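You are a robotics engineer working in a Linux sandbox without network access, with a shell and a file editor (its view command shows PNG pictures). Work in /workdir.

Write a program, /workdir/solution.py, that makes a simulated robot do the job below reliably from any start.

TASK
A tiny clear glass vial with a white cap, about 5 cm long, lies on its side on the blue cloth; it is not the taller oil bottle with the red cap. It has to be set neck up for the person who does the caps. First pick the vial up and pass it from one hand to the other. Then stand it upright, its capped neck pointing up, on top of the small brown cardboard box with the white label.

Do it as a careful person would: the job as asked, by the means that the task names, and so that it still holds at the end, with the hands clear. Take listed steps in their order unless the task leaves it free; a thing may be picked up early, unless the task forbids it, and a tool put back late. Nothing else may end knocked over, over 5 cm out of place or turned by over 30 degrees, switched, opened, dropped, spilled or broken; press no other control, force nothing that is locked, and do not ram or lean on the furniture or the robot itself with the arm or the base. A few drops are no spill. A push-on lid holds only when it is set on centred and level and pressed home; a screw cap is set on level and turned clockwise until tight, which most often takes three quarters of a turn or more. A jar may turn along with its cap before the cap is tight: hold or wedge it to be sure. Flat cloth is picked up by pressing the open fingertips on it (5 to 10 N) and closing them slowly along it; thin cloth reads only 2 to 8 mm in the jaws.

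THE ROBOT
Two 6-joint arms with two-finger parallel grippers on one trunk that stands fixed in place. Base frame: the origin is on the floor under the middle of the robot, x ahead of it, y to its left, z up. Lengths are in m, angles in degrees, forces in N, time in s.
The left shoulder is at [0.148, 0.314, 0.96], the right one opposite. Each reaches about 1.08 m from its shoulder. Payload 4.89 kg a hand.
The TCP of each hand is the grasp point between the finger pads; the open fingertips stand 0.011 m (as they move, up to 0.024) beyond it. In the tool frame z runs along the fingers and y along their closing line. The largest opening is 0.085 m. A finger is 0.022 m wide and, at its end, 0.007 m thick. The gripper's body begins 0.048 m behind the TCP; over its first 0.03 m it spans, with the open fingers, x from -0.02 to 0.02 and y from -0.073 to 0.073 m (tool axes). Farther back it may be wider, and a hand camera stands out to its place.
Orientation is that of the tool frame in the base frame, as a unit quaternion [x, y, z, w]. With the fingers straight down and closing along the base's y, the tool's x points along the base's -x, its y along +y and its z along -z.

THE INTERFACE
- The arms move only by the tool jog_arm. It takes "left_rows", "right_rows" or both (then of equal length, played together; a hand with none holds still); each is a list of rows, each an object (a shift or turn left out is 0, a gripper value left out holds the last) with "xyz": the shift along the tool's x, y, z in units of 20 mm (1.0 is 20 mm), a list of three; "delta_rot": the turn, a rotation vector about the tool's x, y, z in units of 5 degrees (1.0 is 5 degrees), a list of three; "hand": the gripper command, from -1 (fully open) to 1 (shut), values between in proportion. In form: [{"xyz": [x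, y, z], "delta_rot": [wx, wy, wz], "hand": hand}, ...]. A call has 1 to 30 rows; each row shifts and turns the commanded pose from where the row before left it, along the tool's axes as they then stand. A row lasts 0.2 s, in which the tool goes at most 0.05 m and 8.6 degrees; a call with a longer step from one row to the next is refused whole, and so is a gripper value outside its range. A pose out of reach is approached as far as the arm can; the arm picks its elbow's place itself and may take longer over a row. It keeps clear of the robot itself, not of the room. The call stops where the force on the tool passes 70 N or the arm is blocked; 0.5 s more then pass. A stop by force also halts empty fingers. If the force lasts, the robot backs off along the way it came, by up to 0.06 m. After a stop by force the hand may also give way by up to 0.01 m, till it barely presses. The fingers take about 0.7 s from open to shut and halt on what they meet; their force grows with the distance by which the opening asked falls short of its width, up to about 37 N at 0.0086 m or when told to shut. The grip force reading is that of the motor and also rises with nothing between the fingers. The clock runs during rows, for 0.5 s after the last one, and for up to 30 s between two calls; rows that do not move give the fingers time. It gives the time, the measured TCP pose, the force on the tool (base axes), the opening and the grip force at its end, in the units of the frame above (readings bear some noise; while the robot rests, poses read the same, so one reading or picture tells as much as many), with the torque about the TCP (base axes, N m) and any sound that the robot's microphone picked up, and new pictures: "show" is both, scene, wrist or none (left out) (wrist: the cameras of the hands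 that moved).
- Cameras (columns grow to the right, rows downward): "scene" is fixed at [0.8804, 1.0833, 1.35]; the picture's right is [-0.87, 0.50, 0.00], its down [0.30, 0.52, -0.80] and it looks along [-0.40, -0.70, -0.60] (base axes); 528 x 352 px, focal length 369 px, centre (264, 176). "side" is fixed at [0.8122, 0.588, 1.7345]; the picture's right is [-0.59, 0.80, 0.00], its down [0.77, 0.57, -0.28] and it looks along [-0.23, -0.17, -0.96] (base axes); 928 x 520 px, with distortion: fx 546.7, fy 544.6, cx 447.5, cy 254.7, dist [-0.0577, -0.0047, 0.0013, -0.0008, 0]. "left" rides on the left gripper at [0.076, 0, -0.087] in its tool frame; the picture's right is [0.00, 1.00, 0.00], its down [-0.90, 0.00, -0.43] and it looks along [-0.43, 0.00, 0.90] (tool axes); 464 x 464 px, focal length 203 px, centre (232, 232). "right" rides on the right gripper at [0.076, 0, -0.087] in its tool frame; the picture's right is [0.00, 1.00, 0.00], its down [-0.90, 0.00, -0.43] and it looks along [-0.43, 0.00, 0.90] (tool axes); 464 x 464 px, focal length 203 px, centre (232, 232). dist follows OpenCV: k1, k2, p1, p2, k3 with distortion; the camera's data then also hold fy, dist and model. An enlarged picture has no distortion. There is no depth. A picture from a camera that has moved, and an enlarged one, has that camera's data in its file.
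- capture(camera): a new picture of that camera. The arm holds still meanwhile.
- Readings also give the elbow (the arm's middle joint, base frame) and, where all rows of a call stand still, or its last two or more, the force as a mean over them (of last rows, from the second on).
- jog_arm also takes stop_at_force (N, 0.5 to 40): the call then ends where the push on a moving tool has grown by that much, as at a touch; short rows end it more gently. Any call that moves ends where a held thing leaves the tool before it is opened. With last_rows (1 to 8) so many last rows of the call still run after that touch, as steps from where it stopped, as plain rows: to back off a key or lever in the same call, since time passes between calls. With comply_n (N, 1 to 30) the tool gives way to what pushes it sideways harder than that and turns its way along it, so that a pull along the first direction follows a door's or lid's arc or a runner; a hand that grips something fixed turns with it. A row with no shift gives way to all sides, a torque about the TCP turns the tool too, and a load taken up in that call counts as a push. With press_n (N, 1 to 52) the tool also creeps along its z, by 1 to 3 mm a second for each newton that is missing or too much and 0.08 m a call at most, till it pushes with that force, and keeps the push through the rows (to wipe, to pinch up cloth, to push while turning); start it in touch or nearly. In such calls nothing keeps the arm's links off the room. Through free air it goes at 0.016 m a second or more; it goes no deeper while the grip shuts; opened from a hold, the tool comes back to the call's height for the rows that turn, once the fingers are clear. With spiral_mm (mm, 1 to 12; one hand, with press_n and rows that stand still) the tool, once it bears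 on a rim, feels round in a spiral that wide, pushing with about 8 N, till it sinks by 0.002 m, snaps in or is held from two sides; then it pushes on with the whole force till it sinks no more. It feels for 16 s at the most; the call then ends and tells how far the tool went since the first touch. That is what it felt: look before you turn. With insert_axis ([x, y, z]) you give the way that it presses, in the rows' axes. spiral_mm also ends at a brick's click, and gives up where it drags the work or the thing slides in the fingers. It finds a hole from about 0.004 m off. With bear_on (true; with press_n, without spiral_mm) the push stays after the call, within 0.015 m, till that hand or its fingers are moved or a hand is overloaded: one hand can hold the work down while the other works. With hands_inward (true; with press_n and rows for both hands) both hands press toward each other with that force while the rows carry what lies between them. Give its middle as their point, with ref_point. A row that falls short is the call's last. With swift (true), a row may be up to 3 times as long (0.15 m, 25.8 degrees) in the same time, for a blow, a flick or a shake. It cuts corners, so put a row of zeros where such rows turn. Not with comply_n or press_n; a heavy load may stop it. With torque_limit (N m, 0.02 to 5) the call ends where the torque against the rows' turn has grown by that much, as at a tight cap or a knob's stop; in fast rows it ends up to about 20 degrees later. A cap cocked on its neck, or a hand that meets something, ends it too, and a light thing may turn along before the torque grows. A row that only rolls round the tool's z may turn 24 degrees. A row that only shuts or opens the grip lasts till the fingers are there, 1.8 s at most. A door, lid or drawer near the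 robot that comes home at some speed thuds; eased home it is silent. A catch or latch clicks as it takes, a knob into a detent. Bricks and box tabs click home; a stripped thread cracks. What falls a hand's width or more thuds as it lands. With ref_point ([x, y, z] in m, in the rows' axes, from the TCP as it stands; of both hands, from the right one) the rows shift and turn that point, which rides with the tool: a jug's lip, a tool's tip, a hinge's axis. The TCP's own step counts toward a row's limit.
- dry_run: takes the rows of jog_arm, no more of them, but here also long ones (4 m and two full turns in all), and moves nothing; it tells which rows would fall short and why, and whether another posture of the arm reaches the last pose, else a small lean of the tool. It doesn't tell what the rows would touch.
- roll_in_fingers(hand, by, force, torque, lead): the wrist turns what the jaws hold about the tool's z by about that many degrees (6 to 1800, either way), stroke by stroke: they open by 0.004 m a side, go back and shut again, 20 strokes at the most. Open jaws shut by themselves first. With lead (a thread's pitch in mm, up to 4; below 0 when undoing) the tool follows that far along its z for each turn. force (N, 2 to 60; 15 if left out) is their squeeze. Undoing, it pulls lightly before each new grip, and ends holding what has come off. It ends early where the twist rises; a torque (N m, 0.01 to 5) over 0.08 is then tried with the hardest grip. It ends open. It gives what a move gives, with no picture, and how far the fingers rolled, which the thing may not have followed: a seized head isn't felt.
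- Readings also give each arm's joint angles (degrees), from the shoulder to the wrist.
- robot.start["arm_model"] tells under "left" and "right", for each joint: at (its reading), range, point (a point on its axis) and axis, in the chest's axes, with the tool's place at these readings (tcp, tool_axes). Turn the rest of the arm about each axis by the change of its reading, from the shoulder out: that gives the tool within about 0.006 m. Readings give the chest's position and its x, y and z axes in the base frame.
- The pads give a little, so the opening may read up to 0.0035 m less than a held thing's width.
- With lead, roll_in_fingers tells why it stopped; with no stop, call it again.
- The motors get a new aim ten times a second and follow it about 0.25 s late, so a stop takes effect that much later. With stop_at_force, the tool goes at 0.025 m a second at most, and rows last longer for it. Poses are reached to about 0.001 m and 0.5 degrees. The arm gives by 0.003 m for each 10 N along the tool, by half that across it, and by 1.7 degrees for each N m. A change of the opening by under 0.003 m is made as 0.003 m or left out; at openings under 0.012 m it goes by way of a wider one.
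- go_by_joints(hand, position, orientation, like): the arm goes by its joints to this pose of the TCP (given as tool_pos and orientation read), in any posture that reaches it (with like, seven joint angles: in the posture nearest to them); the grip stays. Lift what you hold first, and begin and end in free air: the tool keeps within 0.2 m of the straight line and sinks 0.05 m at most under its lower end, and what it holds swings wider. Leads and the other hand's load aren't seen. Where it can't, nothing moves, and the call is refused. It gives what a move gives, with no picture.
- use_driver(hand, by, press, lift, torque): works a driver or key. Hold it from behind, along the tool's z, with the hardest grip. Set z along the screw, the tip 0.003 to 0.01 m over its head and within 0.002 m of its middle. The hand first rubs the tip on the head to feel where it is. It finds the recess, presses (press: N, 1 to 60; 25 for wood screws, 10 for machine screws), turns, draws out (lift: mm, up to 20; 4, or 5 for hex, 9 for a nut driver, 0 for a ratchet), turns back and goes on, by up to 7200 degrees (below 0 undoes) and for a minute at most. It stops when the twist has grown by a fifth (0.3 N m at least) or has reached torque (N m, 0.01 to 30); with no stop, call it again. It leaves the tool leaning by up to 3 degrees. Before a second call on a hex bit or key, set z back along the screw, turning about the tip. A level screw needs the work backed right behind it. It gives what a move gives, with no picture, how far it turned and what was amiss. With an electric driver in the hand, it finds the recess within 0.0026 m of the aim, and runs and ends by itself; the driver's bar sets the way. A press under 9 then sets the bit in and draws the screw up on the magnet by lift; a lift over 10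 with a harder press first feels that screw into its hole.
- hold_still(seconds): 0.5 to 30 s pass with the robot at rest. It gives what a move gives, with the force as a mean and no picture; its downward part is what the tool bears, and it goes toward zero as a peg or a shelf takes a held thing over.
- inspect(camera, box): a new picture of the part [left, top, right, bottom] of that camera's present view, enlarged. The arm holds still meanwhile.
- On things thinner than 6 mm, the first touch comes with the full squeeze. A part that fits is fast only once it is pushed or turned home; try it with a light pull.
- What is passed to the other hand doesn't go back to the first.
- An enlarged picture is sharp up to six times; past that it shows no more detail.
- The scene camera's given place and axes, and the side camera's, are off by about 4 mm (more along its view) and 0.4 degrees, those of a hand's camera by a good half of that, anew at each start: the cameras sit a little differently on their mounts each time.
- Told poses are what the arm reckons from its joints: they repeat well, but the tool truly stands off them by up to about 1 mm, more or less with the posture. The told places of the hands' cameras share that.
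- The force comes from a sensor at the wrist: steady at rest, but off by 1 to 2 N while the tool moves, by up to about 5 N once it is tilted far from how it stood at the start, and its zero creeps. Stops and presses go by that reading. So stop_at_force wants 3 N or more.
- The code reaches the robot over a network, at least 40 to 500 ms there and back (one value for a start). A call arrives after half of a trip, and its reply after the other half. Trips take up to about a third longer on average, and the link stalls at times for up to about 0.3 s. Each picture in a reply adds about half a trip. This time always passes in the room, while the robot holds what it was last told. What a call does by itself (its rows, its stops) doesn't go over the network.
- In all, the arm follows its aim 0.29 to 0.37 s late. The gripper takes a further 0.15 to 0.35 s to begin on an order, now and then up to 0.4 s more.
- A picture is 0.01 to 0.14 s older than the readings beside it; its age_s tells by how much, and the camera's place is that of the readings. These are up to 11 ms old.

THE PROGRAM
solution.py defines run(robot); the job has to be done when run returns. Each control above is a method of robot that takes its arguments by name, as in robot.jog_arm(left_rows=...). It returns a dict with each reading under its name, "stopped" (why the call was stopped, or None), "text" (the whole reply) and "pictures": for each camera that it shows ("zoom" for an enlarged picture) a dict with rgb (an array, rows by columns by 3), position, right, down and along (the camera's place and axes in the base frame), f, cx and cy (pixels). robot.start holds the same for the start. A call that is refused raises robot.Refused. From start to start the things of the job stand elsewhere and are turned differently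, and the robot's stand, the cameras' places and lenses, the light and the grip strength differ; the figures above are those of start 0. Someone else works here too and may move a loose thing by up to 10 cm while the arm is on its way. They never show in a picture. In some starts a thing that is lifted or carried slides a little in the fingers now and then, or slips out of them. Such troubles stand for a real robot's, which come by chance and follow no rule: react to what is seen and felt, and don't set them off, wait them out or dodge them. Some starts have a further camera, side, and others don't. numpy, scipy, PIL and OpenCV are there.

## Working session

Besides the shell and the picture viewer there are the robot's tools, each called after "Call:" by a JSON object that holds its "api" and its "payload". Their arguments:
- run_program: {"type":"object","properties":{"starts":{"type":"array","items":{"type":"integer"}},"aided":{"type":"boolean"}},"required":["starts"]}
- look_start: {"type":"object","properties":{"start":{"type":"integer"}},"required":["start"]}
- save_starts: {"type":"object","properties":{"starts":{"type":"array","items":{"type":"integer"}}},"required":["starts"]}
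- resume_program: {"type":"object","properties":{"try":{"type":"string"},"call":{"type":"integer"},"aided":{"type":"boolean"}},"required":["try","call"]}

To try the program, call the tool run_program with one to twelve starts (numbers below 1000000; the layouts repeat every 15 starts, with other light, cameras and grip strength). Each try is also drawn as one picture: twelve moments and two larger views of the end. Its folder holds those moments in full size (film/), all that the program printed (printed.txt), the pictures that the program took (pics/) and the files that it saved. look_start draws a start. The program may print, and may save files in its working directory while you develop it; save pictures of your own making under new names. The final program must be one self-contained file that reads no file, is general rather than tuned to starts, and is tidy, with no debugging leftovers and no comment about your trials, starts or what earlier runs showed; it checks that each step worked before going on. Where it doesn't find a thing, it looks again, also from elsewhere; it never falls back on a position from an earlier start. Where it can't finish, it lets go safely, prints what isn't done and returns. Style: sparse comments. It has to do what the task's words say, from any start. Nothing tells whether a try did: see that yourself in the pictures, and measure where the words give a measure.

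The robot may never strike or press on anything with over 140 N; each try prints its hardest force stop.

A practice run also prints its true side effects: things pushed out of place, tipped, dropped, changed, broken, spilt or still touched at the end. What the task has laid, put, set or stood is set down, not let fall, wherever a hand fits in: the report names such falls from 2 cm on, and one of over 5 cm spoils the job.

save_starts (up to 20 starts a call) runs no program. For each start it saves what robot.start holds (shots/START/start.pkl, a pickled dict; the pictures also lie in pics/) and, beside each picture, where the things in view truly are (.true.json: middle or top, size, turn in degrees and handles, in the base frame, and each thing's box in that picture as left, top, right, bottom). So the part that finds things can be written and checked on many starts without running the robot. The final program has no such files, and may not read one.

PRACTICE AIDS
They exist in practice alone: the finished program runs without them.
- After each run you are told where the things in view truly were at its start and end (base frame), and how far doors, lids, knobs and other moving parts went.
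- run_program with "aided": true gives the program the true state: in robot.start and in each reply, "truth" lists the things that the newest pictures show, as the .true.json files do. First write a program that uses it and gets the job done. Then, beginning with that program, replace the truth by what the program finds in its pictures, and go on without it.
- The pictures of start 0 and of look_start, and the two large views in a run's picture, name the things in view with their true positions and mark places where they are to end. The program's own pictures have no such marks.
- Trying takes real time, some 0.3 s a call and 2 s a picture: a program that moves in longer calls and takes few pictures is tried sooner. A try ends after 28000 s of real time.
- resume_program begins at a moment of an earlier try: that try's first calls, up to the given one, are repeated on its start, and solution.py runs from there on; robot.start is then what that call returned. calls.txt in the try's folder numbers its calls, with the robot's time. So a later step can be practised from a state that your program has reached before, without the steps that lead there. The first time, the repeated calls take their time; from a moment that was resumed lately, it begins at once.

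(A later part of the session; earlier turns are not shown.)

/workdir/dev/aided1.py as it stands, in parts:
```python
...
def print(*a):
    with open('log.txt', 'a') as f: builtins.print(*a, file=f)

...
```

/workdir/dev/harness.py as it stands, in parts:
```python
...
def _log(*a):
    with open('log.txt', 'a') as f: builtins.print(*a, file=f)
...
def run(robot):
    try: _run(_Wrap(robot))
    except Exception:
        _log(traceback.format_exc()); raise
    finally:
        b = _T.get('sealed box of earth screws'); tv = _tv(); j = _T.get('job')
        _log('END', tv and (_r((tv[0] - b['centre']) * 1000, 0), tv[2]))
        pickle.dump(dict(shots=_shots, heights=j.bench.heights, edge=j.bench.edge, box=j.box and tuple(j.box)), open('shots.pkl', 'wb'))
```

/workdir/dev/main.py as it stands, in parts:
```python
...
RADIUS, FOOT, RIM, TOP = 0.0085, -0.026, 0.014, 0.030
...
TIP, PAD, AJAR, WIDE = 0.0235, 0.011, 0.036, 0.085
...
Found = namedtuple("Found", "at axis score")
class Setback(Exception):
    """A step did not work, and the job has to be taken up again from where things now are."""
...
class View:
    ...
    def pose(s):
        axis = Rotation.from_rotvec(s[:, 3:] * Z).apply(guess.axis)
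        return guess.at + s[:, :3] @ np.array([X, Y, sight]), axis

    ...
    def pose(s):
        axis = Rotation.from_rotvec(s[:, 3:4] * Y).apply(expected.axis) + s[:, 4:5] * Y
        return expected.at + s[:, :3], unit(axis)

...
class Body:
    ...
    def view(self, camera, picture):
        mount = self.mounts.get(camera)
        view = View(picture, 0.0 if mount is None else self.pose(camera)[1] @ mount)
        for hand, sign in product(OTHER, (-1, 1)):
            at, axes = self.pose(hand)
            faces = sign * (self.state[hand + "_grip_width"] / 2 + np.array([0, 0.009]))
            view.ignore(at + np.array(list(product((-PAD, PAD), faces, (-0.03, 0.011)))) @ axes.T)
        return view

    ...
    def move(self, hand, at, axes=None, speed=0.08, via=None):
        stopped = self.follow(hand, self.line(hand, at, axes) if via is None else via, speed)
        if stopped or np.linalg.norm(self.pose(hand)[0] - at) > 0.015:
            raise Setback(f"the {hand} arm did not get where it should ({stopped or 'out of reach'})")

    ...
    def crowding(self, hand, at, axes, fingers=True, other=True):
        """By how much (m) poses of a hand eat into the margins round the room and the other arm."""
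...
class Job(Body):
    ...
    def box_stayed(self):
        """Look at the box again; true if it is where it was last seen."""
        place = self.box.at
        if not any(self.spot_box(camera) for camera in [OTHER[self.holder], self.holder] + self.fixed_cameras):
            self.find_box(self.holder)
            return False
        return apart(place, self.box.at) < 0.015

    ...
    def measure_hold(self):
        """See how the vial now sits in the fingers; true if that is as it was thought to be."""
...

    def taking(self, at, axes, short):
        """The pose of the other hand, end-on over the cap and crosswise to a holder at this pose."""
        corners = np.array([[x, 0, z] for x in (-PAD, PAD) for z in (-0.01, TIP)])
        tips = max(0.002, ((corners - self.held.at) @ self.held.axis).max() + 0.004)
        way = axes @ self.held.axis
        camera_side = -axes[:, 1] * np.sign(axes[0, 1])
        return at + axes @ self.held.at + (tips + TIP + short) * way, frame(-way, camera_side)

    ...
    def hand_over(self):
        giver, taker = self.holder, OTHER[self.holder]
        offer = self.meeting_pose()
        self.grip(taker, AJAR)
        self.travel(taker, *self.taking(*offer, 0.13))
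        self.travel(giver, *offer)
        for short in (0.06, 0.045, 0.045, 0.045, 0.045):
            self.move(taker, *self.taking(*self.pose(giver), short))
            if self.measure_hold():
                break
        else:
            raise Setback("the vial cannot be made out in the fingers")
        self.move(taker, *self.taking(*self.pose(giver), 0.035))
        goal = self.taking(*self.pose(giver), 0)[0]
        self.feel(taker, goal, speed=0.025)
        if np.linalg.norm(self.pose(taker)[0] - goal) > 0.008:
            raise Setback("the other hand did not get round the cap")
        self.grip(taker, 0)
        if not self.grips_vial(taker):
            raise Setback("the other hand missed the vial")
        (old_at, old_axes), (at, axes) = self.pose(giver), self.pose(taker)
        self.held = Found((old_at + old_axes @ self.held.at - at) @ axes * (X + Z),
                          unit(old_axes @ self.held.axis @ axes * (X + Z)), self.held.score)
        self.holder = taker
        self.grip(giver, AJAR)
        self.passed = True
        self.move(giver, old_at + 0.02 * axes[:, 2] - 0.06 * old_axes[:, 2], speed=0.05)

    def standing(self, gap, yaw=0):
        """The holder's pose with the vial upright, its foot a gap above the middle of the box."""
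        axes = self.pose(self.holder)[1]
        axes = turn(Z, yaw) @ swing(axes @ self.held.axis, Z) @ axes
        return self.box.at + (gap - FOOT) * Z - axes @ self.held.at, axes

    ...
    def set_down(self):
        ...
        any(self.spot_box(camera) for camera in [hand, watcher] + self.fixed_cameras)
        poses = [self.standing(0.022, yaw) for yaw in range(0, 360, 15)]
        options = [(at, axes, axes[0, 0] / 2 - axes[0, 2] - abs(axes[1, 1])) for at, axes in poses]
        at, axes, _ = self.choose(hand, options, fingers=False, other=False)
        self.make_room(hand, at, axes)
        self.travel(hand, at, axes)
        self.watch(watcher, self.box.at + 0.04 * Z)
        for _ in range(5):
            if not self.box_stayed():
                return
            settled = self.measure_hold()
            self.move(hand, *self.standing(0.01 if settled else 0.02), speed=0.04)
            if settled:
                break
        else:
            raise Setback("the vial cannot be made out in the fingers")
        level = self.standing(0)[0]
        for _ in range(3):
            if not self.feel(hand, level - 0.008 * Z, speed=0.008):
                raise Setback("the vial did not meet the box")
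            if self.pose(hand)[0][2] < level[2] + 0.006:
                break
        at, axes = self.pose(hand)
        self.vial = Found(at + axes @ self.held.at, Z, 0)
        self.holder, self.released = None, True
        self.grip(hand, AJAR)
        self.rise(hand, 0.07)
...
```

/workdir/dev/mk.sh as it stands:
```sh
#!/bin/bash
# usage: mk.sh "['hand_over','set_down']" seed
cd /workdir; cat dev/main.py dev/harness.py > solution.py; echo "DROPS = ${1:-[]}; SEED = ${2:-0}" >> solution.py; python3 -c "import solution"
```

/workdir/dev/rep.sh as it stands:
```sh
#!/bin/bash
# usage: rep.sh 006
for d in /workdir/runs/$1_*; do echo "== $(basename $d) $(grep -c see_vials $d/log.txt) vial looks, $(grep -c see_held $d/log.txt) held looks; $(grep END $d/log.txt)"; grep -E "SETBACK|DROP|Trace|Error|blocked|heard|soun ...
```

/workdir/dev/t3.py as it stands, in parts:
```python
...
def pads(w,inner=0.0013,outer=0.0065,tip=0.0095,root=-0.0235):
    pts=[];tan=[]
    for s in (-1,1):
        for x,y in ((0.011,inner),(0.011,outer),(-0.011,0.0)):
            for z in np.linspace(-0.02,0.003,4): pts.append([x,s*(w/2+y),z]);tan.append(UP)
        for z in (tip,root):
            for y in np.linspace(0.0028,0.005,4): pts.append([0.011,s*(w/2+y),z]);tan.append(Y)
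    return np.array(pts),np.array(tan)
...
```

Call:
{"api": "run_program", "payload": {"starts": [29,33,1007,2024,30508,77719], "aided": true}}

```text
start 29: the program crashed; ended at 28 s after 26 calls; force stops 0; side effects: vial is still touched; picture: runs/007_start29/film.png
truly, at the start (base frame, m): small glass vial middle [0.671, 0.726, 0.768], turned 95.0 degrees; sealed box of earth screws middle [0.594, 0.007, 0.785], turned 59.0 degrees; phone middle [0.549, 0.564, 0.764], turned -90.0 degrees; glasses case lid middle [0.532, 0.65, 0.783], turned to -0.0 degrees (shut 0.0, open 115.0); glasses case middle [0.532, 0.65, 0.767], turned -91.0 degrees; cotton swab middle [0.59, 0.718, 0.762], turned 170.0 degrees; folded tissue middle [0.517, 0.761, 0.766], its own corners [[0.476, 0.789, 0.76], [0.475, 0.787, 0.761], [0.475, 0.785, 0.761], [0.479, 0.79, 0.762]], 27% lying open; padlock key middle [0.576, 0.738, 0.761], turned to 0.0 degrees (shut -35.0, open 35.0); steel bracket middle [0.745, 0.446, 0.816], turned -44.0 degrees; key bunch middle [0.572, 0.762, 0.763], turned -90.0 degrees; door key middle [0.602, 0.752, 0.761], turned to -0.0 degrees (shut -35.0, open 35.0); white vial cap middle [0.649, 0.724, 0.768], turned 95.0 degrees; steel bracket middle [0.763, 0.473, 0.813], turned -31.0 degrees; red key fob middle [0.541, 0.797, 0.764], turned to 0.0 degrees (shut -35.0, open 35.0); locker key middle [0.578, 0.789, 0.761], turned to -0.0 degrees (shut -35.0, open 35.0); steel bracket middle [0.8, -0.122, 0.781], turned -157.0 degrees
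truly, at the end (base frame, m): small glass vial middle [0.671, 0.726, 0.808], turned 96.0 degrees; sealed box of earth screws middle [0.594, 0.007, 0.785], turned 59.0 degrees; white vial cap middle [0.649, 0.723, 0.808], turned 96.0 degrees; small oil bottle middle [0.714, 0.821, 0.811], turned 14.0 degrees; plaster box middle [0.63, 0.805, 0.77], turned -111.0 degrees; red bottle cap middle [0.714, 0.821, 0.86], turned 14.0 degrees; door key middle [0.602, 0.752, 0.761], turned to -0.0 degrees (shut -35.0, open 35.0); cotton swab middle [0.59, 0.718, 0.762], turned 170.0 degrees; padlock key middle [0.576, 0.738, 0.761], turned to 0.0 degrees (shut -35.0, open 35.0); key bunch middle [0.572, 0.762, 0.763], turned -90.0 degrees; locker key middle [0.578, 0.789, 0.761], turned to -0.0 degrees (shut -35.0, open 35.0); red key fob middle [0.541, 0.797, 0.764], turned to 0.0 degrees (shut -35.0, open 35.0); glasses case lid middle [0.532, 0.65, 0.783], turned to -0.0 degrees (shut 0.0, open 115.0); folded tissue middle [0.517, 0.761, 0.766], its own corners [[0.476, 0.789, 0.76], [0.475, 0.787, 0.761], [0.475, 0.785, 0.761], [0.479, 0.79, 0.762]], 27% lying open; glasses case middle [0.532, 0.65, 0.767], turned -91.0 degrees; phone middle [0.549, 0.564, 0.764], turned -90.0 degrees
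truly, parts that move: glasses case lid turns from 0 (shut) to 115 (open) degrees: -0 at the start, -0 to -0 on the way, -0 at the end; padlock key turns from -35 (shut) to 35 (open) degrees: 0 at the start, 0 to 0 on the way, 0 at the end; door key turns from -35 (shut) to 35 (open) degrees: -0 at the start, -0 to -0 on the way, -0 at the end; red key fob turns from -35 (shut) to 35 (open) degrees: 0 at the start, 0 to 0 on the way, 0 at the end; locker key turns from -35 (shut) to 35 (open) degrees: -0 at the start, -0 to -0 on the way, -0 at the end
Traceback (most recent call last):
  File "solution.py", line 1015, in run
    try: _run(_Wrap(robot))
         ~~~~^^^^^^^^^^^^^^
  File "solution.py", line 922, in run
    if job.attempt():
       ~~~~~~~~~~~^^
  File "solution.py", line 1005, in g
    try: return f(self, *a, **k)
                ~^^^^^^^^^^^^^^^
  File "solution.py", line 879, in attempt
    self.hand_over()
    ~~~~~~~~~~~~~~^^
  File "solution.py", line 1005, in g
    try: return f(self, *a, **k)
                ~^^^^^^^^^^^^^^^
  File "solution.py", line 787, in hand_over
    self.travel(giver, *offer)
    ~~~~~~~~~~~^^^^^^^^^^^^^^^
  File "solution.py", line 1002, in g
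    return f(self, *a, **k)
  File "solution.py", line 568, in travel
    unavoidable = max(crowding[0], self.crowding(hand, at, axes, other=False))
                                   ~~~~~~~~~~~~~^^^^^^^^^^^^^^^^^^^^^^^^^^^^^
  File "solution.py", line 536, in crowding
    gaps = np.minimum(gaps, self.bench.clearance(tip) - RADIUS)
                            ~~~~~~~~~~~~~~~~~~~~^^^^^
  File "solution.py", line 357, in clearance
    return below + ndimage.map_coordinates(self.room, np.moveaxis(cell, -1, 0), order=1, mode="nearest")
                   ~~~~~~~~~~~~~~~~~~~~~~~^^^^^^^^^^^^^^^^^^^^^^^^^^^^^^^^^^^^^^^^^^^^^^^^^^^^^^^^^^^^^^
RuntimeError: input and output rank must be > 0

start 33: the program crashed; ended at 35 s after 27 calls; force stops 0; side effects: vial is still touched; picture: runs/007_start33/film.png
truly, at the start (base frame, m): small glass vial middle [0.721, 0.726, 0.768], turned 95.0 degrees; sealed box of earth screws middle [0.627, 0.057, 0.785], turned 0.0 degrees; phone middle [0.599, 0.564, 0.764], turned -90.0 degrees; glasses case lid middle [0.582, 0.65, 0.783], turned to -0.0 degrees (shut 0.0, open 115.0); glasses case middle [0.582, 0.65, 0.767], turned -91.0 degrees
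truly, at the end (base frame, m): small glass vial middle [0.721, 0.725, 0.808], turned 94.0 degrees; sealed box of earth screws middle [0.627, 0.057, 0.785], turned 0.0 degrees; white vial cap middle [0.699, 0.723, 0.808], turned 94.0 degrees; small oil bottle middle [0.764, 0.821, 0.811], turned 14.0 degrees; red bottle cap middle [0.764, 0.821, 0.86], turned 14.0 degrees; plaster box middle [0.68, 0.805, 0.77], turned -111.0 degrees; door key middle [0.652, 0.752, 0.761], turned to -0.0 degrees (shut -35.0, open 35.0); cotton swab middle [0.64, 0.718, 0.762], turned 170.0 degrees; padlock key middle [0.626, 0.738, 0.761], turned to 0.0 degrees (shut -35.0, open 35.0); key bunch middle [0.622, 0.762, 0.763], turned -90.0 degrees; locker key middle [0.628, 0.789, 0.761], turned to -0.0 degrees (shut -35.0, open 35.0); red key fob middle [0.591, 0.797, 0.764], turned to 0.0 degrees (shut -35.0, open 35.0); glasses case lid middle [0.582, 0.65, 0.783], turned to -0.0 degrees (shut 0.0, open 115.0); folded tissue middle [0.567, 0.761, 0.766], its own corners [[0.526, 0.789, 0.76], [0.525, 0.787, 0.761], [0.525, 0.785, 0.761], [0.529, 0.79, 0.762]], 27% lying open; glasses case middle [0.582, 0.65, 0.767], turned -91.0 degrees; phone middle [0.599, 0.564, 0.764], turned -90.0 degrees
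truly, parts that move: glasses case lid turns from 0 (shut) to 115 (open) degrees: -0 at the start, -0 to -0 on the way, -0 at the end; door key turns from -35 (shut) to 35 (open) degrees: -0 at the start, -0 to -0 on the way, -0 at the end; padlock key turns from -35 (shut) to 35 (open) degrees: 0 at the start, 0 to 0 on the way, 0 at the end; locker key turns from -35 (shut) to 35 (open) degrees: -0 at the start, -0 to -0 on the way, -0 at the end; red key fob turns from -35 (shut) to 35 (open) degrees: 0 at the start, 0 to 0 on the way, 0 at the end
Traceback (most recent call last):
  File "solution.py", line 1015, in run
    try: _run(_Wrap(robot))
         ~~~~^^^^^^^^^^^^^^
  File "solution.py", line 922, in run
    if job.attempt():
       ~~~~~~~~~~~^^
  File "solution.py", line 1005, in g
    try: return f(self, *a, **k)
                ~^^^^^^^^^^^^^^^
  File "solution.py", line 879, in attempt
    self.hand_over()
    ~~~~~~~~~~~~~~^^
  File "solution.py", line 1005, in g
    try: return f(self, *a, **k)
                ~^^^^^^^^^^^^^^^
  File "solution.py", line 787, in hand_over
    self.travel(giver, *offer)
    ~~~~~~~~~~~^^^^^^^^^^^^^^^
  File "solution.py", line 1002, in g
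    return f(self, *a, **k)
  File "solution.py", line 568, in travel
    unavoidable = max(crowding[0], self.crowding(hand, at, axes, other=False))
                                   ~~~~~~~~~~~~~^^^^^^^^^^^^^^^^^^^^^^^^^^^^^
  File "solution.py", line 536, in crowding
    gaps = np.minimum(gaps, self.bench.clearance(tip) - RADIUS)
                            ~~~~~~~~~~~~~~~~~~~~^^^^^
  File "solution.py", line 357, in clearance
    return below + ndimage.map_coordinates(self.room, np.moveaxis(cell, -1, 0), order=1, mode="nearest")
                   ~~~~~~~~~~~~~~~~~~~~~~~^^^^^^^^^^^^^^^^^^^^^^^^^^^^^^^^^^^^^^^^^^^^^^^^^^^^^^^^^^^^^^
RuntimeError: input and output rank must be > 0

start 1007: the program crashed; ended at 41 s after 26 calls; force stops 0; side effects: vial is still touched; picture: runs/007_start1007/film.png
truly, at the start (base frame, m): small glass vial middle [0.771, 0.726, 0.768], turned 95.0 degrees; sealed box of earth screws middle [0.55, 0.181, 0.785], turned -70.0 degrees; phone middle [0.649, 0.564, 0.764], turned -90.0 degrees; glasses case lid middle [0.632, 0.65, 0.783], turned to -0.0 degrees (shut 0.0, open 115.0); glasses case middle [0.632, 0.65, 0.767], turned -91.0 degrees
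truly, at the end (base frame, m): small glass vial middle [0.771, 0.725, 0.809], turned 95.0 degrees; sealed box of earth screws middle [0.55, 0.181, 0.785], turned -70.0 degrees; white vial cap middle [0.749, 0.723, 0.809], turned 95.0 degrees; small oil bottle middle [0.814, 0.821, 0.811], turned 14.0 degrees; plaster box middle [0.73, 0.805, 0.77], turned -111.0 degrees; red bottle cap middle [0.814, 0.821, 0.86], turned 14.0 degrees; door key middle [0.702, 0.752, 0.761], turned to -0.0 degrees (shut -35.0, open 35.0); cotton swab middle [0.69, 0.718, 0.762], turned 170.0 degrees; padlock key middle [0.676, 0.738, 0.761], turned to 0.0 degrees (shut -35.0, open 35.0); key bunch middle [0.672, 0.762, 0.763], turned -90.0 degrees; locker key middle [0.678, 0.789, 0.761], turned to -0.0 degrees (shut -35.0, open 35.0); red key fob middle [0.641, 0.797, 0.764], turned to 0.0 degrees (shut -35.0, open 35.0); glasses case lid middle [0.632, 0.65, 0.783], turned to -0.0 degrees (shut 0.0, open 115.0); folded tissue middle [0.617, 0.761, 0.766], its own corners [[0.576, 0.789, 0.76], [0.575, 0.787, 0.761], [0.575, 0.785, 0.761], [0.579, 0.79, 0.762]], 27% lying open; glasses case middle [0.632, 0.65, 0.767], turned -91.0 degrees; phone middle [0.649, 0.564, 0.764], turned -90.0 degrees
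truly, parts that move: glasses case lid turns from 0 (shut) to 115 (open) degrees: -0 at the start, -0 to -0 on the way, -0 at the end; door key turns from -35 (shut) to 35 (open) degrees: -0 at the start, -0 to -0 on the way, -0 at the end; padlock key turns from -35 (shut) to 35 (open) degrees: 0 at the start, 0 to 0 on the way, 0 at the end; locker key turns from -35 (shut) to 35 (open) degrees: -0 at the start, -0 to -0 on the way, -0 at the end; red key fob turns from -35 (shut) to 35 (open) degrees: 0 at the start, 0 to 0 on the way, 0 at the end
Traceback (most recent call last):
  File "solution.py", line 1015, in run
    try: _run(_Wrap(robot))
         ~~~~^^^^^^^^^^^^^^
  File "solution.py", line 922, in run
    if job.attempt():
       ~~~~~~~~~~~^^
  File "solution.py", line 1005, in g
    try: return f(self, *a, **k)
                ~^^^^^^^^^^^^^^^
  File "solution.py", line 879, in attempt
    self.hand_over()
    ~~~~~~~~~~~~~~^^
  File "solution.py", line 1005, in g
    try: return f(self, *a, **k)
                ~^^^^^^^^^^^^^^^
  File "solution.py", line 787, in hand_over
    self.travel(giver, *offer)
    ~~~~~~~~~~~^^^^^^^^^^^^^^^
  File "solution.py", line 1002, in g
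    return f(self, *a, **k)
  File "solution.py", line 568, in travel
    unavoidable = max(crowding[0], self.crowding(hand, at, axes, other=False))
                                   ~~~~~~~~~~~~~^^^^^^^^^^^^^^^^^^^^^^^^^^^^^
  File "solution.py", line 536, in crowding
    gaps = np.minimum(gaps, self.bench.clearance(tip) - RADIUS)
                            ~~~~~~~~~~~~~~~~~~~~^^^^^
  File "solution.py", line 357, in clearance
    return below + ndimage.map_coordinates(self.room, np.moveaxis(cell, -1, 0), order=1, mode="nearest")
                   ~~~~~~~~~~~~~~~~~~~~~~~^^^^^^^^^^^^^^^^^^^^^^^^^^^^^^^^^^^^^^^^^^^^^^^^^^^^^^^^^^^^^^
RuntimeError: input and output rank must be > 0

start 2024: the program crashed; ended at 30 s after 26 calls; force stops 0; side effects: vial is still touched; picture: runs/007_start2024/film.png
truly, at the start (base frame, m): small glass vial middle [0.671, 0.726, 0.768], turned 95.0 degrees; sealed box of earth screws middle [0.594, 0.007, 0.785], turned 59.0 degrees; phone middle [0.549, 0.564, 0.764], turned -90.0 degrees; glasses case lid middle [0.532, 0.65, 0.783], turned to -0.0 degrees (shut 0.0, open 115.0); glasses case middle [0.532, 0.65, 0.767], turned -91.0 degrees; cotton swab middle [0.59, 0.718, 0.762], turned 170.0 degrees; padlock key middle [0.576, 0.738, 0.761], turned to 0.0 degrees (shut -35.0, open 35.0); folded tissue middle [0.517, 0.761, 0.766], its own corners [[0.476, 0.789, 0.76], [0.475, 0.787, 0.761], [0.475, 0.785, 0.761], [0.479, 0.79, 0.762]], 27% lying open; white vial cap middle [0.649, 0.724, 0.768], turned 95.0 degrees; key bunch middle [0.572, 0.762, 0.763], turned -90.0 degrees; steel bracket middle [0.745, 0.446, 0.816], turned -44.0 degrees; door key middle [0.602, 0.752, 0.761], turned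 to -0.0 degrees (shut -35.0, open 35.0); steel bracket middle [0.763, 0.473, 0.813], turned -31.0 degrees; red key fob middle [0.541, 0.797, 0.764], turned to 0.0 degrees (shut -35.0, open 35.0); locker key middle [0.578, 0.789, 0.761], turned to -0.0 degrees (shut -35.0, open 35.0); plaster box middle [0.63, 0.805, 0.77], turned -111.0 degrees
truly, at the end (base frame, m): small glass vial middle [0.672, 0.725, 0.808], turned 96.0 degrees; sealed box of earth screws middle [0.594, 0.007, 0.785], turned 59.0 degrees; white vial cap middle [0.649, 0.723, 0.808], turned 96.0 degrees; small oil bottle middle [0.714, 0.821, 0.811], turned 14.0 degrees; plaster box middle [0.63, 0.805, 0.77], turned -111.0 degrees; door key middle [0.602, 0.752, 0.761], turned to -0.0 degrees (shut -35.0, open 35.0); red bottle cap middle [0.714, 0.821, 0.86], turned 14.0 degrees; cotton swab middle [0.59, 0.718, 0.762], turned 170.0 degrees; padlock key middle [0.576, 0.738, 0.761], turned to 0.0 degrees (shut -35.0, open 35.0); key bunch middle [0.572, 0.762, 0.763], turned -90.0 degrees; locker key middle [0.578, 0.789, 0.761], turned to -0.0 degrees (shut -35.0, open 35.0); red key fob middle [0.541, 0.797, 0.764], turned to 0.0 degrees (shut -35.0, open 35.0); glasses case lid middle [0.532, 0.65, 0.783], turned to -0.0 degrees (shut 0.0, open 115.0); folded tissue middle [0.517, 0.761, 0.766], its own corners [[0.476, 0.789, 0.76], [0.475, 0.787, 0.761], [0.475, 0.785, 0.761], [0.479, 0.79, 0.762]], 27% lying open; glasses case middle [0.532, 0.65, 0.767], turned -91.0 degrees; phone middle [0.549, 0.564, 0.764], turned -90.0 degrees
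truly, parts that move: glasses case lid turns from 0 (shut) to 115 (open) degrees: -0 at the start, -0 to -0 on the way, -0 at the end; padlock key turns from -35 (shut) to 35 (open) degrees: 0 at the start, 0 to 0 on the way, 0 at the end; door key turns from -35 (shut) to 35 (open) degrees: -0 at the start, -0 to -0 on the way, -0 at the end; red key fob turns from -35 (shut) to 35 (open) degrees: 0 at the start, 0 to 0 on the way, 0 at the end; locker key turns from -35 (shut) to 35 (open) degrees: -0 at the start, -0 to -0 on the way, -0 at the end
Traceback (most recent call last):
  File "solution.py", line 1015, in run
    try: _run(_Wrap(robot))
         ~~~~^^^^^^^^^^^^^^
  File "solution.py", line 922, in run
    if job.attempt():
       ~~~~~~~~~~~^^
  File "solution.py", line 1005, in g
    try: return f(self, *a, **k)
                ~^^^^^^^^^^^^^^^
  File "solution.py", line 879, in attempt
    self.hand_over()
    ~~~~~~~~~~~~~~^^
  File "solution.py", line 1005, in g
    try: return f(self, *a, **k)
                ~^^^^^^^^^^^^^^^
  File "solution.py", line 787, in hand_over
    self.travel(giver, *offer)
    ~~~~~~~~~~~^^^^^^^^^^^^^^^
  File "solution.py", line 1002, in g
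    return f(self, *a, **k)
  File "solution.py", line 568, in travel
    unavoidable = max(crowding[0], self.crowding(hand, at, axes, other=False))
                                   ~~~~~~~~~~~~~^^^^^^^^^^^^^^^^^^^^^^^^^^^^^
  File "solution.py", line 536, in crowding
    gaps = np.minimum(gaps, self.bench.clearance(tip) - RADIUS)
                            ~~~~~~~~~~~~~~~~~~~~^^^^^
  File "solution.py", line 357, in clearance
    return below + ndimage.map_coordinates(self.room, np.moveaxis(cell, -1, 0), order=1, mode="nearest")
                   ~~~~~~~~~~~~~~~~~~~~~~~^^^^^^^^^^^^^^^^^^^^^^^^^^^^^^^^^^^^^^^^^^^^^^^^^^^^^^^^^^^^^^
RuntimeError: input and output rank must be > 0

start 30508: the program crashed; ended at 32 s after 26 calls; force stops 0; side effects: vial is still touched; picture: runs/007_start30508/film.png
truly, at the start (base frame, m): small glass vial middle [0.721, 0.726, 0.768], turned 95.0 degrees; sealed box of earth screws middle [0.506, 0.182, 0.785], turned 38.0 degrees; phone middle [0.599, 0.564, 0.764], turned -90.0 degrees; glasses case lid middle [0.582, 0.65, 0.783], turned to -0.0 degrees (shut 0.0, open 115.0); glasses case middle [0.582, 0.65, 0.767], turned -91.0 degrees; steel bracket middle [0.85, -0.122, 0.781], turned -157.0 degrees; steel bracket middle [0.857, -0.148, 0.802], turned -140.0 degrees; steel bracket middle [0.812, 0.264, 0.77], turned -45.0 degrees
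truly, at the end (base frame, m): small glass vial middle [0.721, 0.726, 0.808], turned 96.0 degrees; sealed box of earth screws middle [0.506, 0.182, 0.785], turned 38.0 degrees; white vial cap middle [0.699, 0.724, 0.808], turned 96.0 degrees; small oil bottle middle [0.764, 0.821, 0.811], turned 14.0 degrees; plaster box middle [0.68, 0.805, 0.77], turned -111.0 degrees; door key middle [0.652, 0.752, 0.761], turned to -0.0 degrees (shut -35.0, open 35.0); red bottle cap middle [0.764, 0.821, 0.86], turned 14.0 degrees; cotton swab middle [0.64, 0.718, 0.762], turned 170.0 degrees; padlock key middle [0.626, 0.738, 0.761], turned to 0.0 degrees (shut -35.0, open 35.0); key bunch middle [0.622, 0.762, 0.763], turned -90.0 degrees; locker key middle [0.628, 0.789, 0.761], turned to -0.0 degrees (shut -35.0, open 35.0); red key fob middle [0.591, 0.797, 0.764], turned to 0.0 degrees (shut -35.0, open 35.0); glasses case lid middle [0.582, 0.65, 0.783], turned to -0.0 degrees (shut 0.0, open 115.0); folded tissue middle [0.567, 0.761, 0.766], its own corners [[0.526, 0.789, 0.76], [0.525, 0.787, 0.761], [0.525, 0.785, 0.761], [0.529, 0.79, 0.762]], 27% lying open; glasses case middle [0.582, 0.65, 0.767], turned -91.0 degrees; phone middle [0.599, 0.564, 0.764], turned -90.0 degrees
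truly, parts that move: glasses case lid turns from 0 (shut) to 115 (open) degrees: -0 at the start, -0 to -0 on the way, -0 at the end; door key turns from -35 (shut) to 35 (open) degrees: -0 at the start, -0 to -0 on the way, -0 at the end; padlock key turns from -35 (shut) to 35 (open) degrees: 0 at the start, 0 to 0 on the way, 0 at the end; locker key turns from -35 (shut) to 35 (open) degrees: -0 at the start, -0 to -0 on the way, -0 at the end; red key fob turns from -35 (shut) to 35 (open) degrees: 0 at the start, 0 to 0 on the way, 0 at the end
Traceback (most recent call last):
  File "solution.py", line 1015, in run
    try: _run(_Wrap(robot))
         ~~~~^^^^^^^^^^^^^^
  File "solution.py", line 922, in run
    if job.attempt():
       ~~~~~~~~~~~^^
  File "solution.py", line 1005, in g
    try: return f(self, *a, **k)
                ~^^^^^^^^^^^^^^^
  File "solution.py", line 879, in attempt
    self.hand_over()
    ~~~~~~~~~~~~~~^^
  File "solution.py", line 1005, in g
    try: return f(self, *a, **k)
                ~^^^^^^^^^^^^^^^
  File "solution.py", line 787, in hand_over
    self.travel(giver, *offer)
    ~~~~~~~~~~~^^^^^^^^^^^^^^^
  File "solution.py", line 1002, in g
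    return f(self, *a, **k)
  File "solution.py", line 568, in travel
    unavoidable = max(crowding[0], self.crowding(hand, at, axes, other=False))
                                   ~~~~~~~~~~~~~^^^^^^^^^^^^^^^^^^^^^^^^^^^^^
  File "solution.py", line 536, in crowding
    gaps = np.minimum(gaps, self.bench.clearance(tip) - RADIUS)
                            ~~~~~~~~~~~~~~~~~~~~^^^^^
  File "solution.py", line 357, in clearance
    return below + ndimage.map_coordinates(self.room, np.moveaxis(cell, -1, 0), order=1, mode="nearest")
                   ~~~~~~~~~~~~~~~~~~~~~~~^^^^^^^^^^^^^^^^^^^^^^^^^^^^^^^^^^^^^^^^^^^^^^^^^^^^^^^^^^^^^^
RuntimeError: input and output rank must be > 0

start 77719: the program crashed; ended at 41 s after 27 calls; force stops 0; side effects: vial is still touched; picture: runs/007_start77719/film.png
truly, at the start (base frame, m): small glass vial middle [0.721, 0.726, 0.768], turned 95.0 degrees; sealed box of earth screws middle [0.501, 0.235, 0.785], turned 91.0 degrees; phone middle [0.599, 0.564, 0.764], turned -90.0 degrees; glasses case lid middle [0.582, 0.65, 0.783], turned to -0.0 degrees (shut 0.0, open 115.0); glasses case middle [0.582, 0.65, 0.767], turned -91.0 degrees; folded tissue middle [0.567, 0.761, 0.766], its own corners [[0.526, 0.789, 0.76], [0.525, 0.787, 0.761], [0.525, 0.785, 0.761], [0.529, 0.79, 0.762]], 27% lying open
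truly, at the end (base frame, m): small glass vial middle [0.722, 0.727, 0.805], turned 94.0 degrees; sealed box of earth screws middle [0.501, 0.235, 0.785], turned 91.0 degrees; white vial cap middle [0.699, 0.725, 0.805], turned 94.0 degrees; small oil bottle middle [0.764, 0.821, 0.811], turned 14.0 degrees; plaster box middle [0.68, 0.805, 0.77], turned -111.0 degrees; door key middle [0.652, 0.752, 0.761], turned to -0.0 degrees (shut -35.0, open 35.0); red bottle cap middle [0.764, 0.821, 0.86], turned 14.0 degrees; cotton swab middle [0.64, 0.718, 0.762], turned 170.0 degrees; padlock key middle [0.626, 0.738, 0.761], turned to 0.0 degrees (shut -35.0, open 35.0); key bunch middle [0.622, 0.762, 0.763], turned -90.0 degrees; locker key middle [0.628, 0.789, 0.761], turned to -0.0 degrees (shut -35.0, open 35.0); red key fob middle [0.591, 0.797, 0.764], turned to 0.0 degrees (shut -35.0, open 35.0); glasses case lid middle [0.582, 0.65, 0.783], turned to -0.0 degrees (shut 0.0, open 115.0); folded tissue middle [0.567, 0.761, 0.766], its own corners [[0.526, 0.789, 0.76], [0.525, 0.787, 0.761], [0.525, 0.785, 0.761], [0.529, 0.79, 0.762]], 27% lying open; glasses case middle [0.582, 0.65, 0.767], turned -91.0 degrees; phone middle [0.599, 0.564, 0.764], turned -90.0 degrees
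truly, parts that move: glasses case lid turns from 0 (shut) to 115 (open) degrees: -0 at the start, -0 to -0 on the way, -0 at the end; door key turns from -35 (shut) to 35 (open) degrees: -0 at the start, -0 to -0 on the way, -0 at the end; padlock key turns from -35 (shut) to 35 (open) degrees: 0 at the start, 0 to 0 on the way, 0 at the end; locker key turns from -35 (shut) to 35 (open) degrees: -0 at the start, -0 to -0 on the way, -0 at the end; red key fob turns from -35 (shut) to 35 (open) degrees: 0 at the start, 0 to 0 on the way, 0 at the end
Traceback (most recent call last):
  File "solution.py", line 1015, in run
    try: _run(_Wrap(robot))
         ~~~~^^^^^^^^^^^^^^
  File "solution.py", line 922, in run
    if job.attempt():
       ~~~~~~~~~~~^^
  File "solution.py", line 1005, in g
    try: return f(self, *a, **k)
                ~^^^^^^^^^^^^^^^
  File "solution.py", line 879, in attempt
    self.hand_over()
    ~~~~~~~~~~~~~~^^
  File "solution.py", line 1005, in g
    try: return f(self, *a, **k)
                ~^^^^^^^^^^^^^^^
  File "solution.py", line 787, in hand_over
    self.travel(giver, *offer)
    ~~~~~~~~~~~^^^^^^^^^^^^^^^
  File "solution.py", line 1002, in g
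    return f(self, *a, **k)
  File "solution.py", line 568, in travel
    unavoidable = max(crowding[0], self.crowding(hand, at, axes, other=False))
                                   ~~~~~~~~~~~~~^^^^^^^^^^^^^^^^^^^^^^^^^^^^^
  File "solution.py", line 536, in crowding
    gaps = np.minimum(gaps, self.bench.clearance(tip) - RADIUS)
                            ~~~~~~~~~~~~~~~~~~~~^^^^^
  File "solution.py", line 357, in clearance
    return below + ndimage.map_coordinates(self.room, np.moveaxis(cell, -1, 0), order=1, mode="nearest")
                   ~~~~~~~~~~~~~~~~~~~~~~~^^^^^^^^^^^^^^^^^^^^^^^^^^^^^^^^^^^^^^^^^^^^^^^^^^^^^^^^^^^^^^
RuntimeError: input and output rank must be > 0
```

```bash
cd /workdir/dev && python3 - <<'E'
s=open('main.py').read()
def rep(a,b):
    global s
    assert s.count(a)==1,a
    s=s.replace(a,b)
def between(a,b,new):
    global s
    i=s.index(a); j=s.index(b,i); s=s[:i]+new+s[j:]
rep("self.crowding(hand, at, axes, other=False))\n        if crowding","self.crowding(hand, at[None], axes[None], other=False)[0])\n        if crowding")
rep('''            if self.measure_hold():
                break
        else:
            raise Setback("the vial cannot be made out in the fingers")
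        self.move(taker, *self.taking(*self.pose(giver), 0.035))
''','''            settled = self.measure_hold()
            if settled:
                break
        if not settled or self.free_from() > TOP - 0.012:
            self.move(taker, *self.taking(*self.pose(giver), 0.13))
            self.lay_down()
            raise Setback("the vial did not sit well in the fingers")
        self.move(taker, *self.taking(*self.pose(giver), 0.035))
''')
rep('''    def taking(self, at, axes, short):
        """The pose of the other hand, end-on over the cap and crosswise to a holder at this pose."""
        corners = np.array([[x, 0, z] for x in (-PAD, PAD) for z in (-0.01, TIP)])
        tips = max(0.002, ((corners - self.held.at) @ self.held.axis).max() + 0.004)
''','''    def free_from(self):
        """From where along its axis, toward the cap, the vial is clear of the holder's pads."""
        corners = np.array([[x, 0, z] for x in (-PAD, PAD) for z in (-0.01, TIP)])
        return ((corners - self.held.at) @ self.held.axis).max() + 0.004

    def taking(self, at, axes, short):
        """The pose of the other hand, end-on over the cap and crosswise to a holder at this pose."""
        tips = max(0.002, self.free_from())
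''')
rep('''            if settled:
                break
        else:
            raise Setback("the vial cannot be made out in the fingers")
        level = self.standing(0)[0]
''','''            if settled:
                break
        else:
            raise Setback("the vial cannot be made out in the fingers")
        level = self.standing(0)[0]
''')
rep('''        at, axes = self.pose(hand)
        self.vial = Found(at + axes @ self.held.at, Z, 0)
''','''        if not self.box_stayed():
            raise Setback("the box has moved")
        at, axes = self.pose(hand)
        self.vial = Found(at + axes @ self.held.at, Z, 0)
''')
s=s.replace("let_go","lay_down")
open('main.py','w').write(s)
h=open('harness.py').read()
h=h.replace("let_go","lay_down").replace("_log(traceback.format_exc()); raise","_log(traceback.format_exc()); print('CRASH')")
open('harness.py','w').write(h)
E
cd ..; bash dev/mk.sh
```

```text
(no output)
```

Call:
{"api": "run_program", "payload": {"starts": [77719], "aided": true}}

```text
start 77719: the program ran to its end; ended at 98 s after 59 calls; force stops 0; side effects: none; picture: runs/008_start77719/film.png
truly, at the start (base frame, m): small glass vial middle [0.721, 0.726, 0.768], turned 95.0 degrees; sealed box of earth screws middle [0.501, 0.235, 0.785], turned 91.0 degrees; phone middle [0.599, 0.564, 0.764], turned -90.0 degrees; glasses case lid middle [0.582, 0.65, 0.783], turned to -0.0 degrees (shut 0.0, open 115.0); glasses case middle [0.582, 0.65, 0.767], turned -91.0 degrees; folded tissue middle [0.567, 0.761, 0.766], its own corners [[0.526, 0.789, 0.76], [0.525, 0.787, 0.761], [0.525, 0.785, 0.761], [0.529, 0.79, 0.762]], 27% lying open
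truly, at the end (base frame, m): small glass vial middle [0.502, 0.237, 0.836], turned 152.0 degrees; sealed box of earth screws middle [0.501, 0.235, 0.785], turned 91.0 degrees; white vial cap middle [0.502, 0.237, 0.858], turned 152.0 degrees; phone middle [0.599, 0.564, 0.764], turned -90.0 degrees; glasses case lid middle [0.582, 0.65, 0.783], turned to -0.0 degrees (shut 0.0, open 115.0); glasses case middle [0.582, 0.65, 0.767], turned -91.0 degrees; steel bracket middle [0.795, 0.446, 0.816], turned -44.0 degrees; steel bracket middle [0.813, 0.473, 0.813], turned -31.0 degrees; steel bracket middle [0.825, 0.409, 0.808], turned -74.0 degrees; steel bracket middle [0.827, 0.447, 0.787], turned -41.0 degrees; steel bracket middle [0.839, 0.436, 0.819], turned -34.0 degrees; steel bracket middle [0.812, 0.264, 0.77], turned -45.0 degrees; steel bracket middle [0.842, 0.423, 0.794], turned -36.0 degrees; steel bracket middle [0.85, 0.391, 0.795], turned -28.0 degrees; steel bracket middle [0.837, 0.3, 0.77], turned 136.0 degrees; steel bracket middle [0.853, 0.466, 0.788], turned -50.0 degrees
truly, parts that move: glasses case lid turns from 0 (shut) to 115 (open) degrees: -0 at the start, -0 to -0 on the way, -0 at the end; door key turns from -35 (shut) to 35 (open) degrees: -0 at the start, -0 to -0 on the way, -0 at the end; padlock key turns from -35 (shut) to 35 (open) degrees: 0 at the start, 0 to 0 on the way, 0 at the end; locker key turns from -35 (shut) to 35 (open) degrees: -0 at the start, -0 to -0 on the way, -0 at the end; red key fob turns from -35 (shut) to 35 (open) degrees: 0 at the start, 0 to 0 on the way, 0 at the end
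Done: the vial was passed from hand to hand and stands cap up on the box.
```

```bash
cd /workdir; sed -n '/^pick_up/,$p' runs/008_start77719/log.txt | sed 's/ el .*\] / /' | cut -c1-130
```

```text
pick_up left edge 0.452 vial ([0.721, 0.726, 0.768], [-1.0, -0.09, 0.0])
    jog left 1 t 15.8 [0.7417, 0.6, 0.9613] w 0.036 F [-0.5, -0.3, -0.3] None 
    jog left 30 t 23.3 [0.7314, 0.7195, 0.8506] w 0.036 F [-0.9, -0.7, 0.4] None 
    jog left 2 t 24.6 [0.7304, 0.7252, 0.8463] w 0.036 F [-0.8, -0.7, 0.8] None 
  see_vials #4 0.1s zoom [0.7215, 0.7268, 0.7701] [-1.0, -0.09, 0.0] 0.95 [0.79, 0.65] ERR [0.5, 0.8, 2.1]
    jog left 2 t 26.8 [0.7328, 0.7272, 0.8367] w 0.036 F [-0.4, -0.8, 1.3] None 
    jog left 10 t 29.7 [0.7325, 0.7281, 0.7917] w 0.036 F [-0.6, -0.7, 1.0] None 
    jog left 6 t 32.0 [0.7319, 0.7277, 0.7849] w 0.036 F [-0.1, -0.2, 1.5] STOP stopped in row 6 (left hand): the force on the too
    jog left 2 t 33.3 [0.732, 0.7277, 0.7867] w 0.036 F [-0.3, -0.3, 0.8] None 
    jog left 1 t 35.0 [0.7321, 0.7278, 0.7867] w 0.0168 F [-0.1, -0.1, 0.4] None 
    jog left 6 t 37.1 [0.7321, 0.7277, 0.8266] w 0.0168 F [-0.2, -1.2, 0.7] None 
hand_over  edge 0.452 vial ([0.721, 0.726, 0.808], [-0.99, -0.14, 0.0])
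    jog right 1 t 39.0 [0.5895, -0.0502, 1.0298] w 0.0365 F [-0.3, 0.4, -0.2] None 
    jog right 8 t 41.5 [0.6519, 0.0971, 0.9376] w 0.0365 F [-3.4, -0.9, -3.4] None 
    jog left 30 t 49.1 [0.6304, 0.4092, 0.8265] w 0.0168 F [-0.1, -0.6, 0.1] None 
    jog left 22 t 54.4 [0.6499, 0.2199, 0.8182] w 0.0168 F [0.0, 0.0, 1.0] None 
    jog right 6 t 56.5 [0.6495, 0.143, 0.8837] w 0.0365 F [-3.0, -1.3, -3.2] None 
  see_held #5 0.7s [-0.0134, -0.0001, 0.0164] [-0.99, 0.0, -0.16] 0.79 ERR ([-0.1, 0.4, -0.7], 'tilt 40.3 true 40')
    jog right 3 t 60.1 [0.6498, 0.1579, 0.8632] w 0.0365 F [-2.7, -1.4, -3.0] None 
    jog right 8 t 62.6 [0.6502, 0.1802, 0.8373] w 0.0365 F [-2.7, -1.4, -3.3] None 
    jog right 1 t 64.3 [0.6502, 0.1802, 0.8373] w 0.0168 F [-2.9, -1.5, -2.8] None 
    jog left 1 t 65.8 [0.65, 0.2201, 0.8181] w 0.036 F [0.0, 0.1, 0.7] None 
    jog left 8 t 68.4 [0.6498, 0.2717, 0.8489] w 0.0365 F [-0.3, -0.8, 0.3] None 
set_down  edge 0.452 vial ([0.65, 0.199, 0.815], [0.0, -0.64, 0.77])
  see_box #6 0.0s None ERR None
  see_box #7 0.1s [0.5026, 0.2378, 0.8106] [0.03, 1.0, 0.0] 0.62 ERR [1.6, 2.8, 0.6]
    jog right 9 t 72.5 [0.5036, 0.2376, 0.8894] w 0.0168 F [0.3, -0.4, -0.3] None 
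    jog left 30 t 80.0 [0.5061, 0.3836, 0.8709] w 0.036 F [0.7, -0.6, 0.7] None 
    jog left 1 t 81.1 [0.5033, 0.3869, 0.8718] w 0.036 F [0.9, -0.2, 0.7] None 
  see_box #8 0.2s [0.5016, 0.2374, 0.8127] [-0.02, 1.0, 0.0] 0.76 ERR [0.6, 2.4, 2.7]
  see_held #9 0.7s [0.0011, 0.0004, 0.029] [-0.01, 0.01, -1.0] 0.77 ERR ([-0.3, 1.0, 0.3], 'tilt 0.5 true 1')
    jog right 3 t 85.2 [0.5021, 0.2365, 0.8776] w 0.0168 F [-0.1, 0.1, 0.2] None 
    jog right 13 t 88.5 [0.5026, 0.2368, 0.8653] w 0.0168 F [-0.1, 0.2, 1.3] STOP stopped in row 13 (right hand): the force on the
  see_box #10 0.2s [0.5016, 0.2364, 0.8112] [-0.02, 1.0, 0.0] 0.76 ERR [0.6, 1.4, 1.2]
    jog right 1 t 91.8 [0.5026, 0.2368, 0.8654] w 0.0367 F [-0.1, 0.1, 0.1] None 
    jog right 9 t 94.5 [0.5025, 0.2367, 0.9346] w 0.0367 F [-0.5, -0.3, -0.8] None 
  see_vials #11 0.3s zoom [0.5023, 0.2369, 0.8361] [0.0, 0.0, 1.0] 0.84 [0.58, 0.48] ERR [0.3, -0.1, 0.1]
    jog right 9 t 98.2 [0.5027, 0.2371, 1.0153] w 0.0367 F [-0.2, -0.1, -0.7] None 
END ([1.0, 2.0, 51.0], 0)
```

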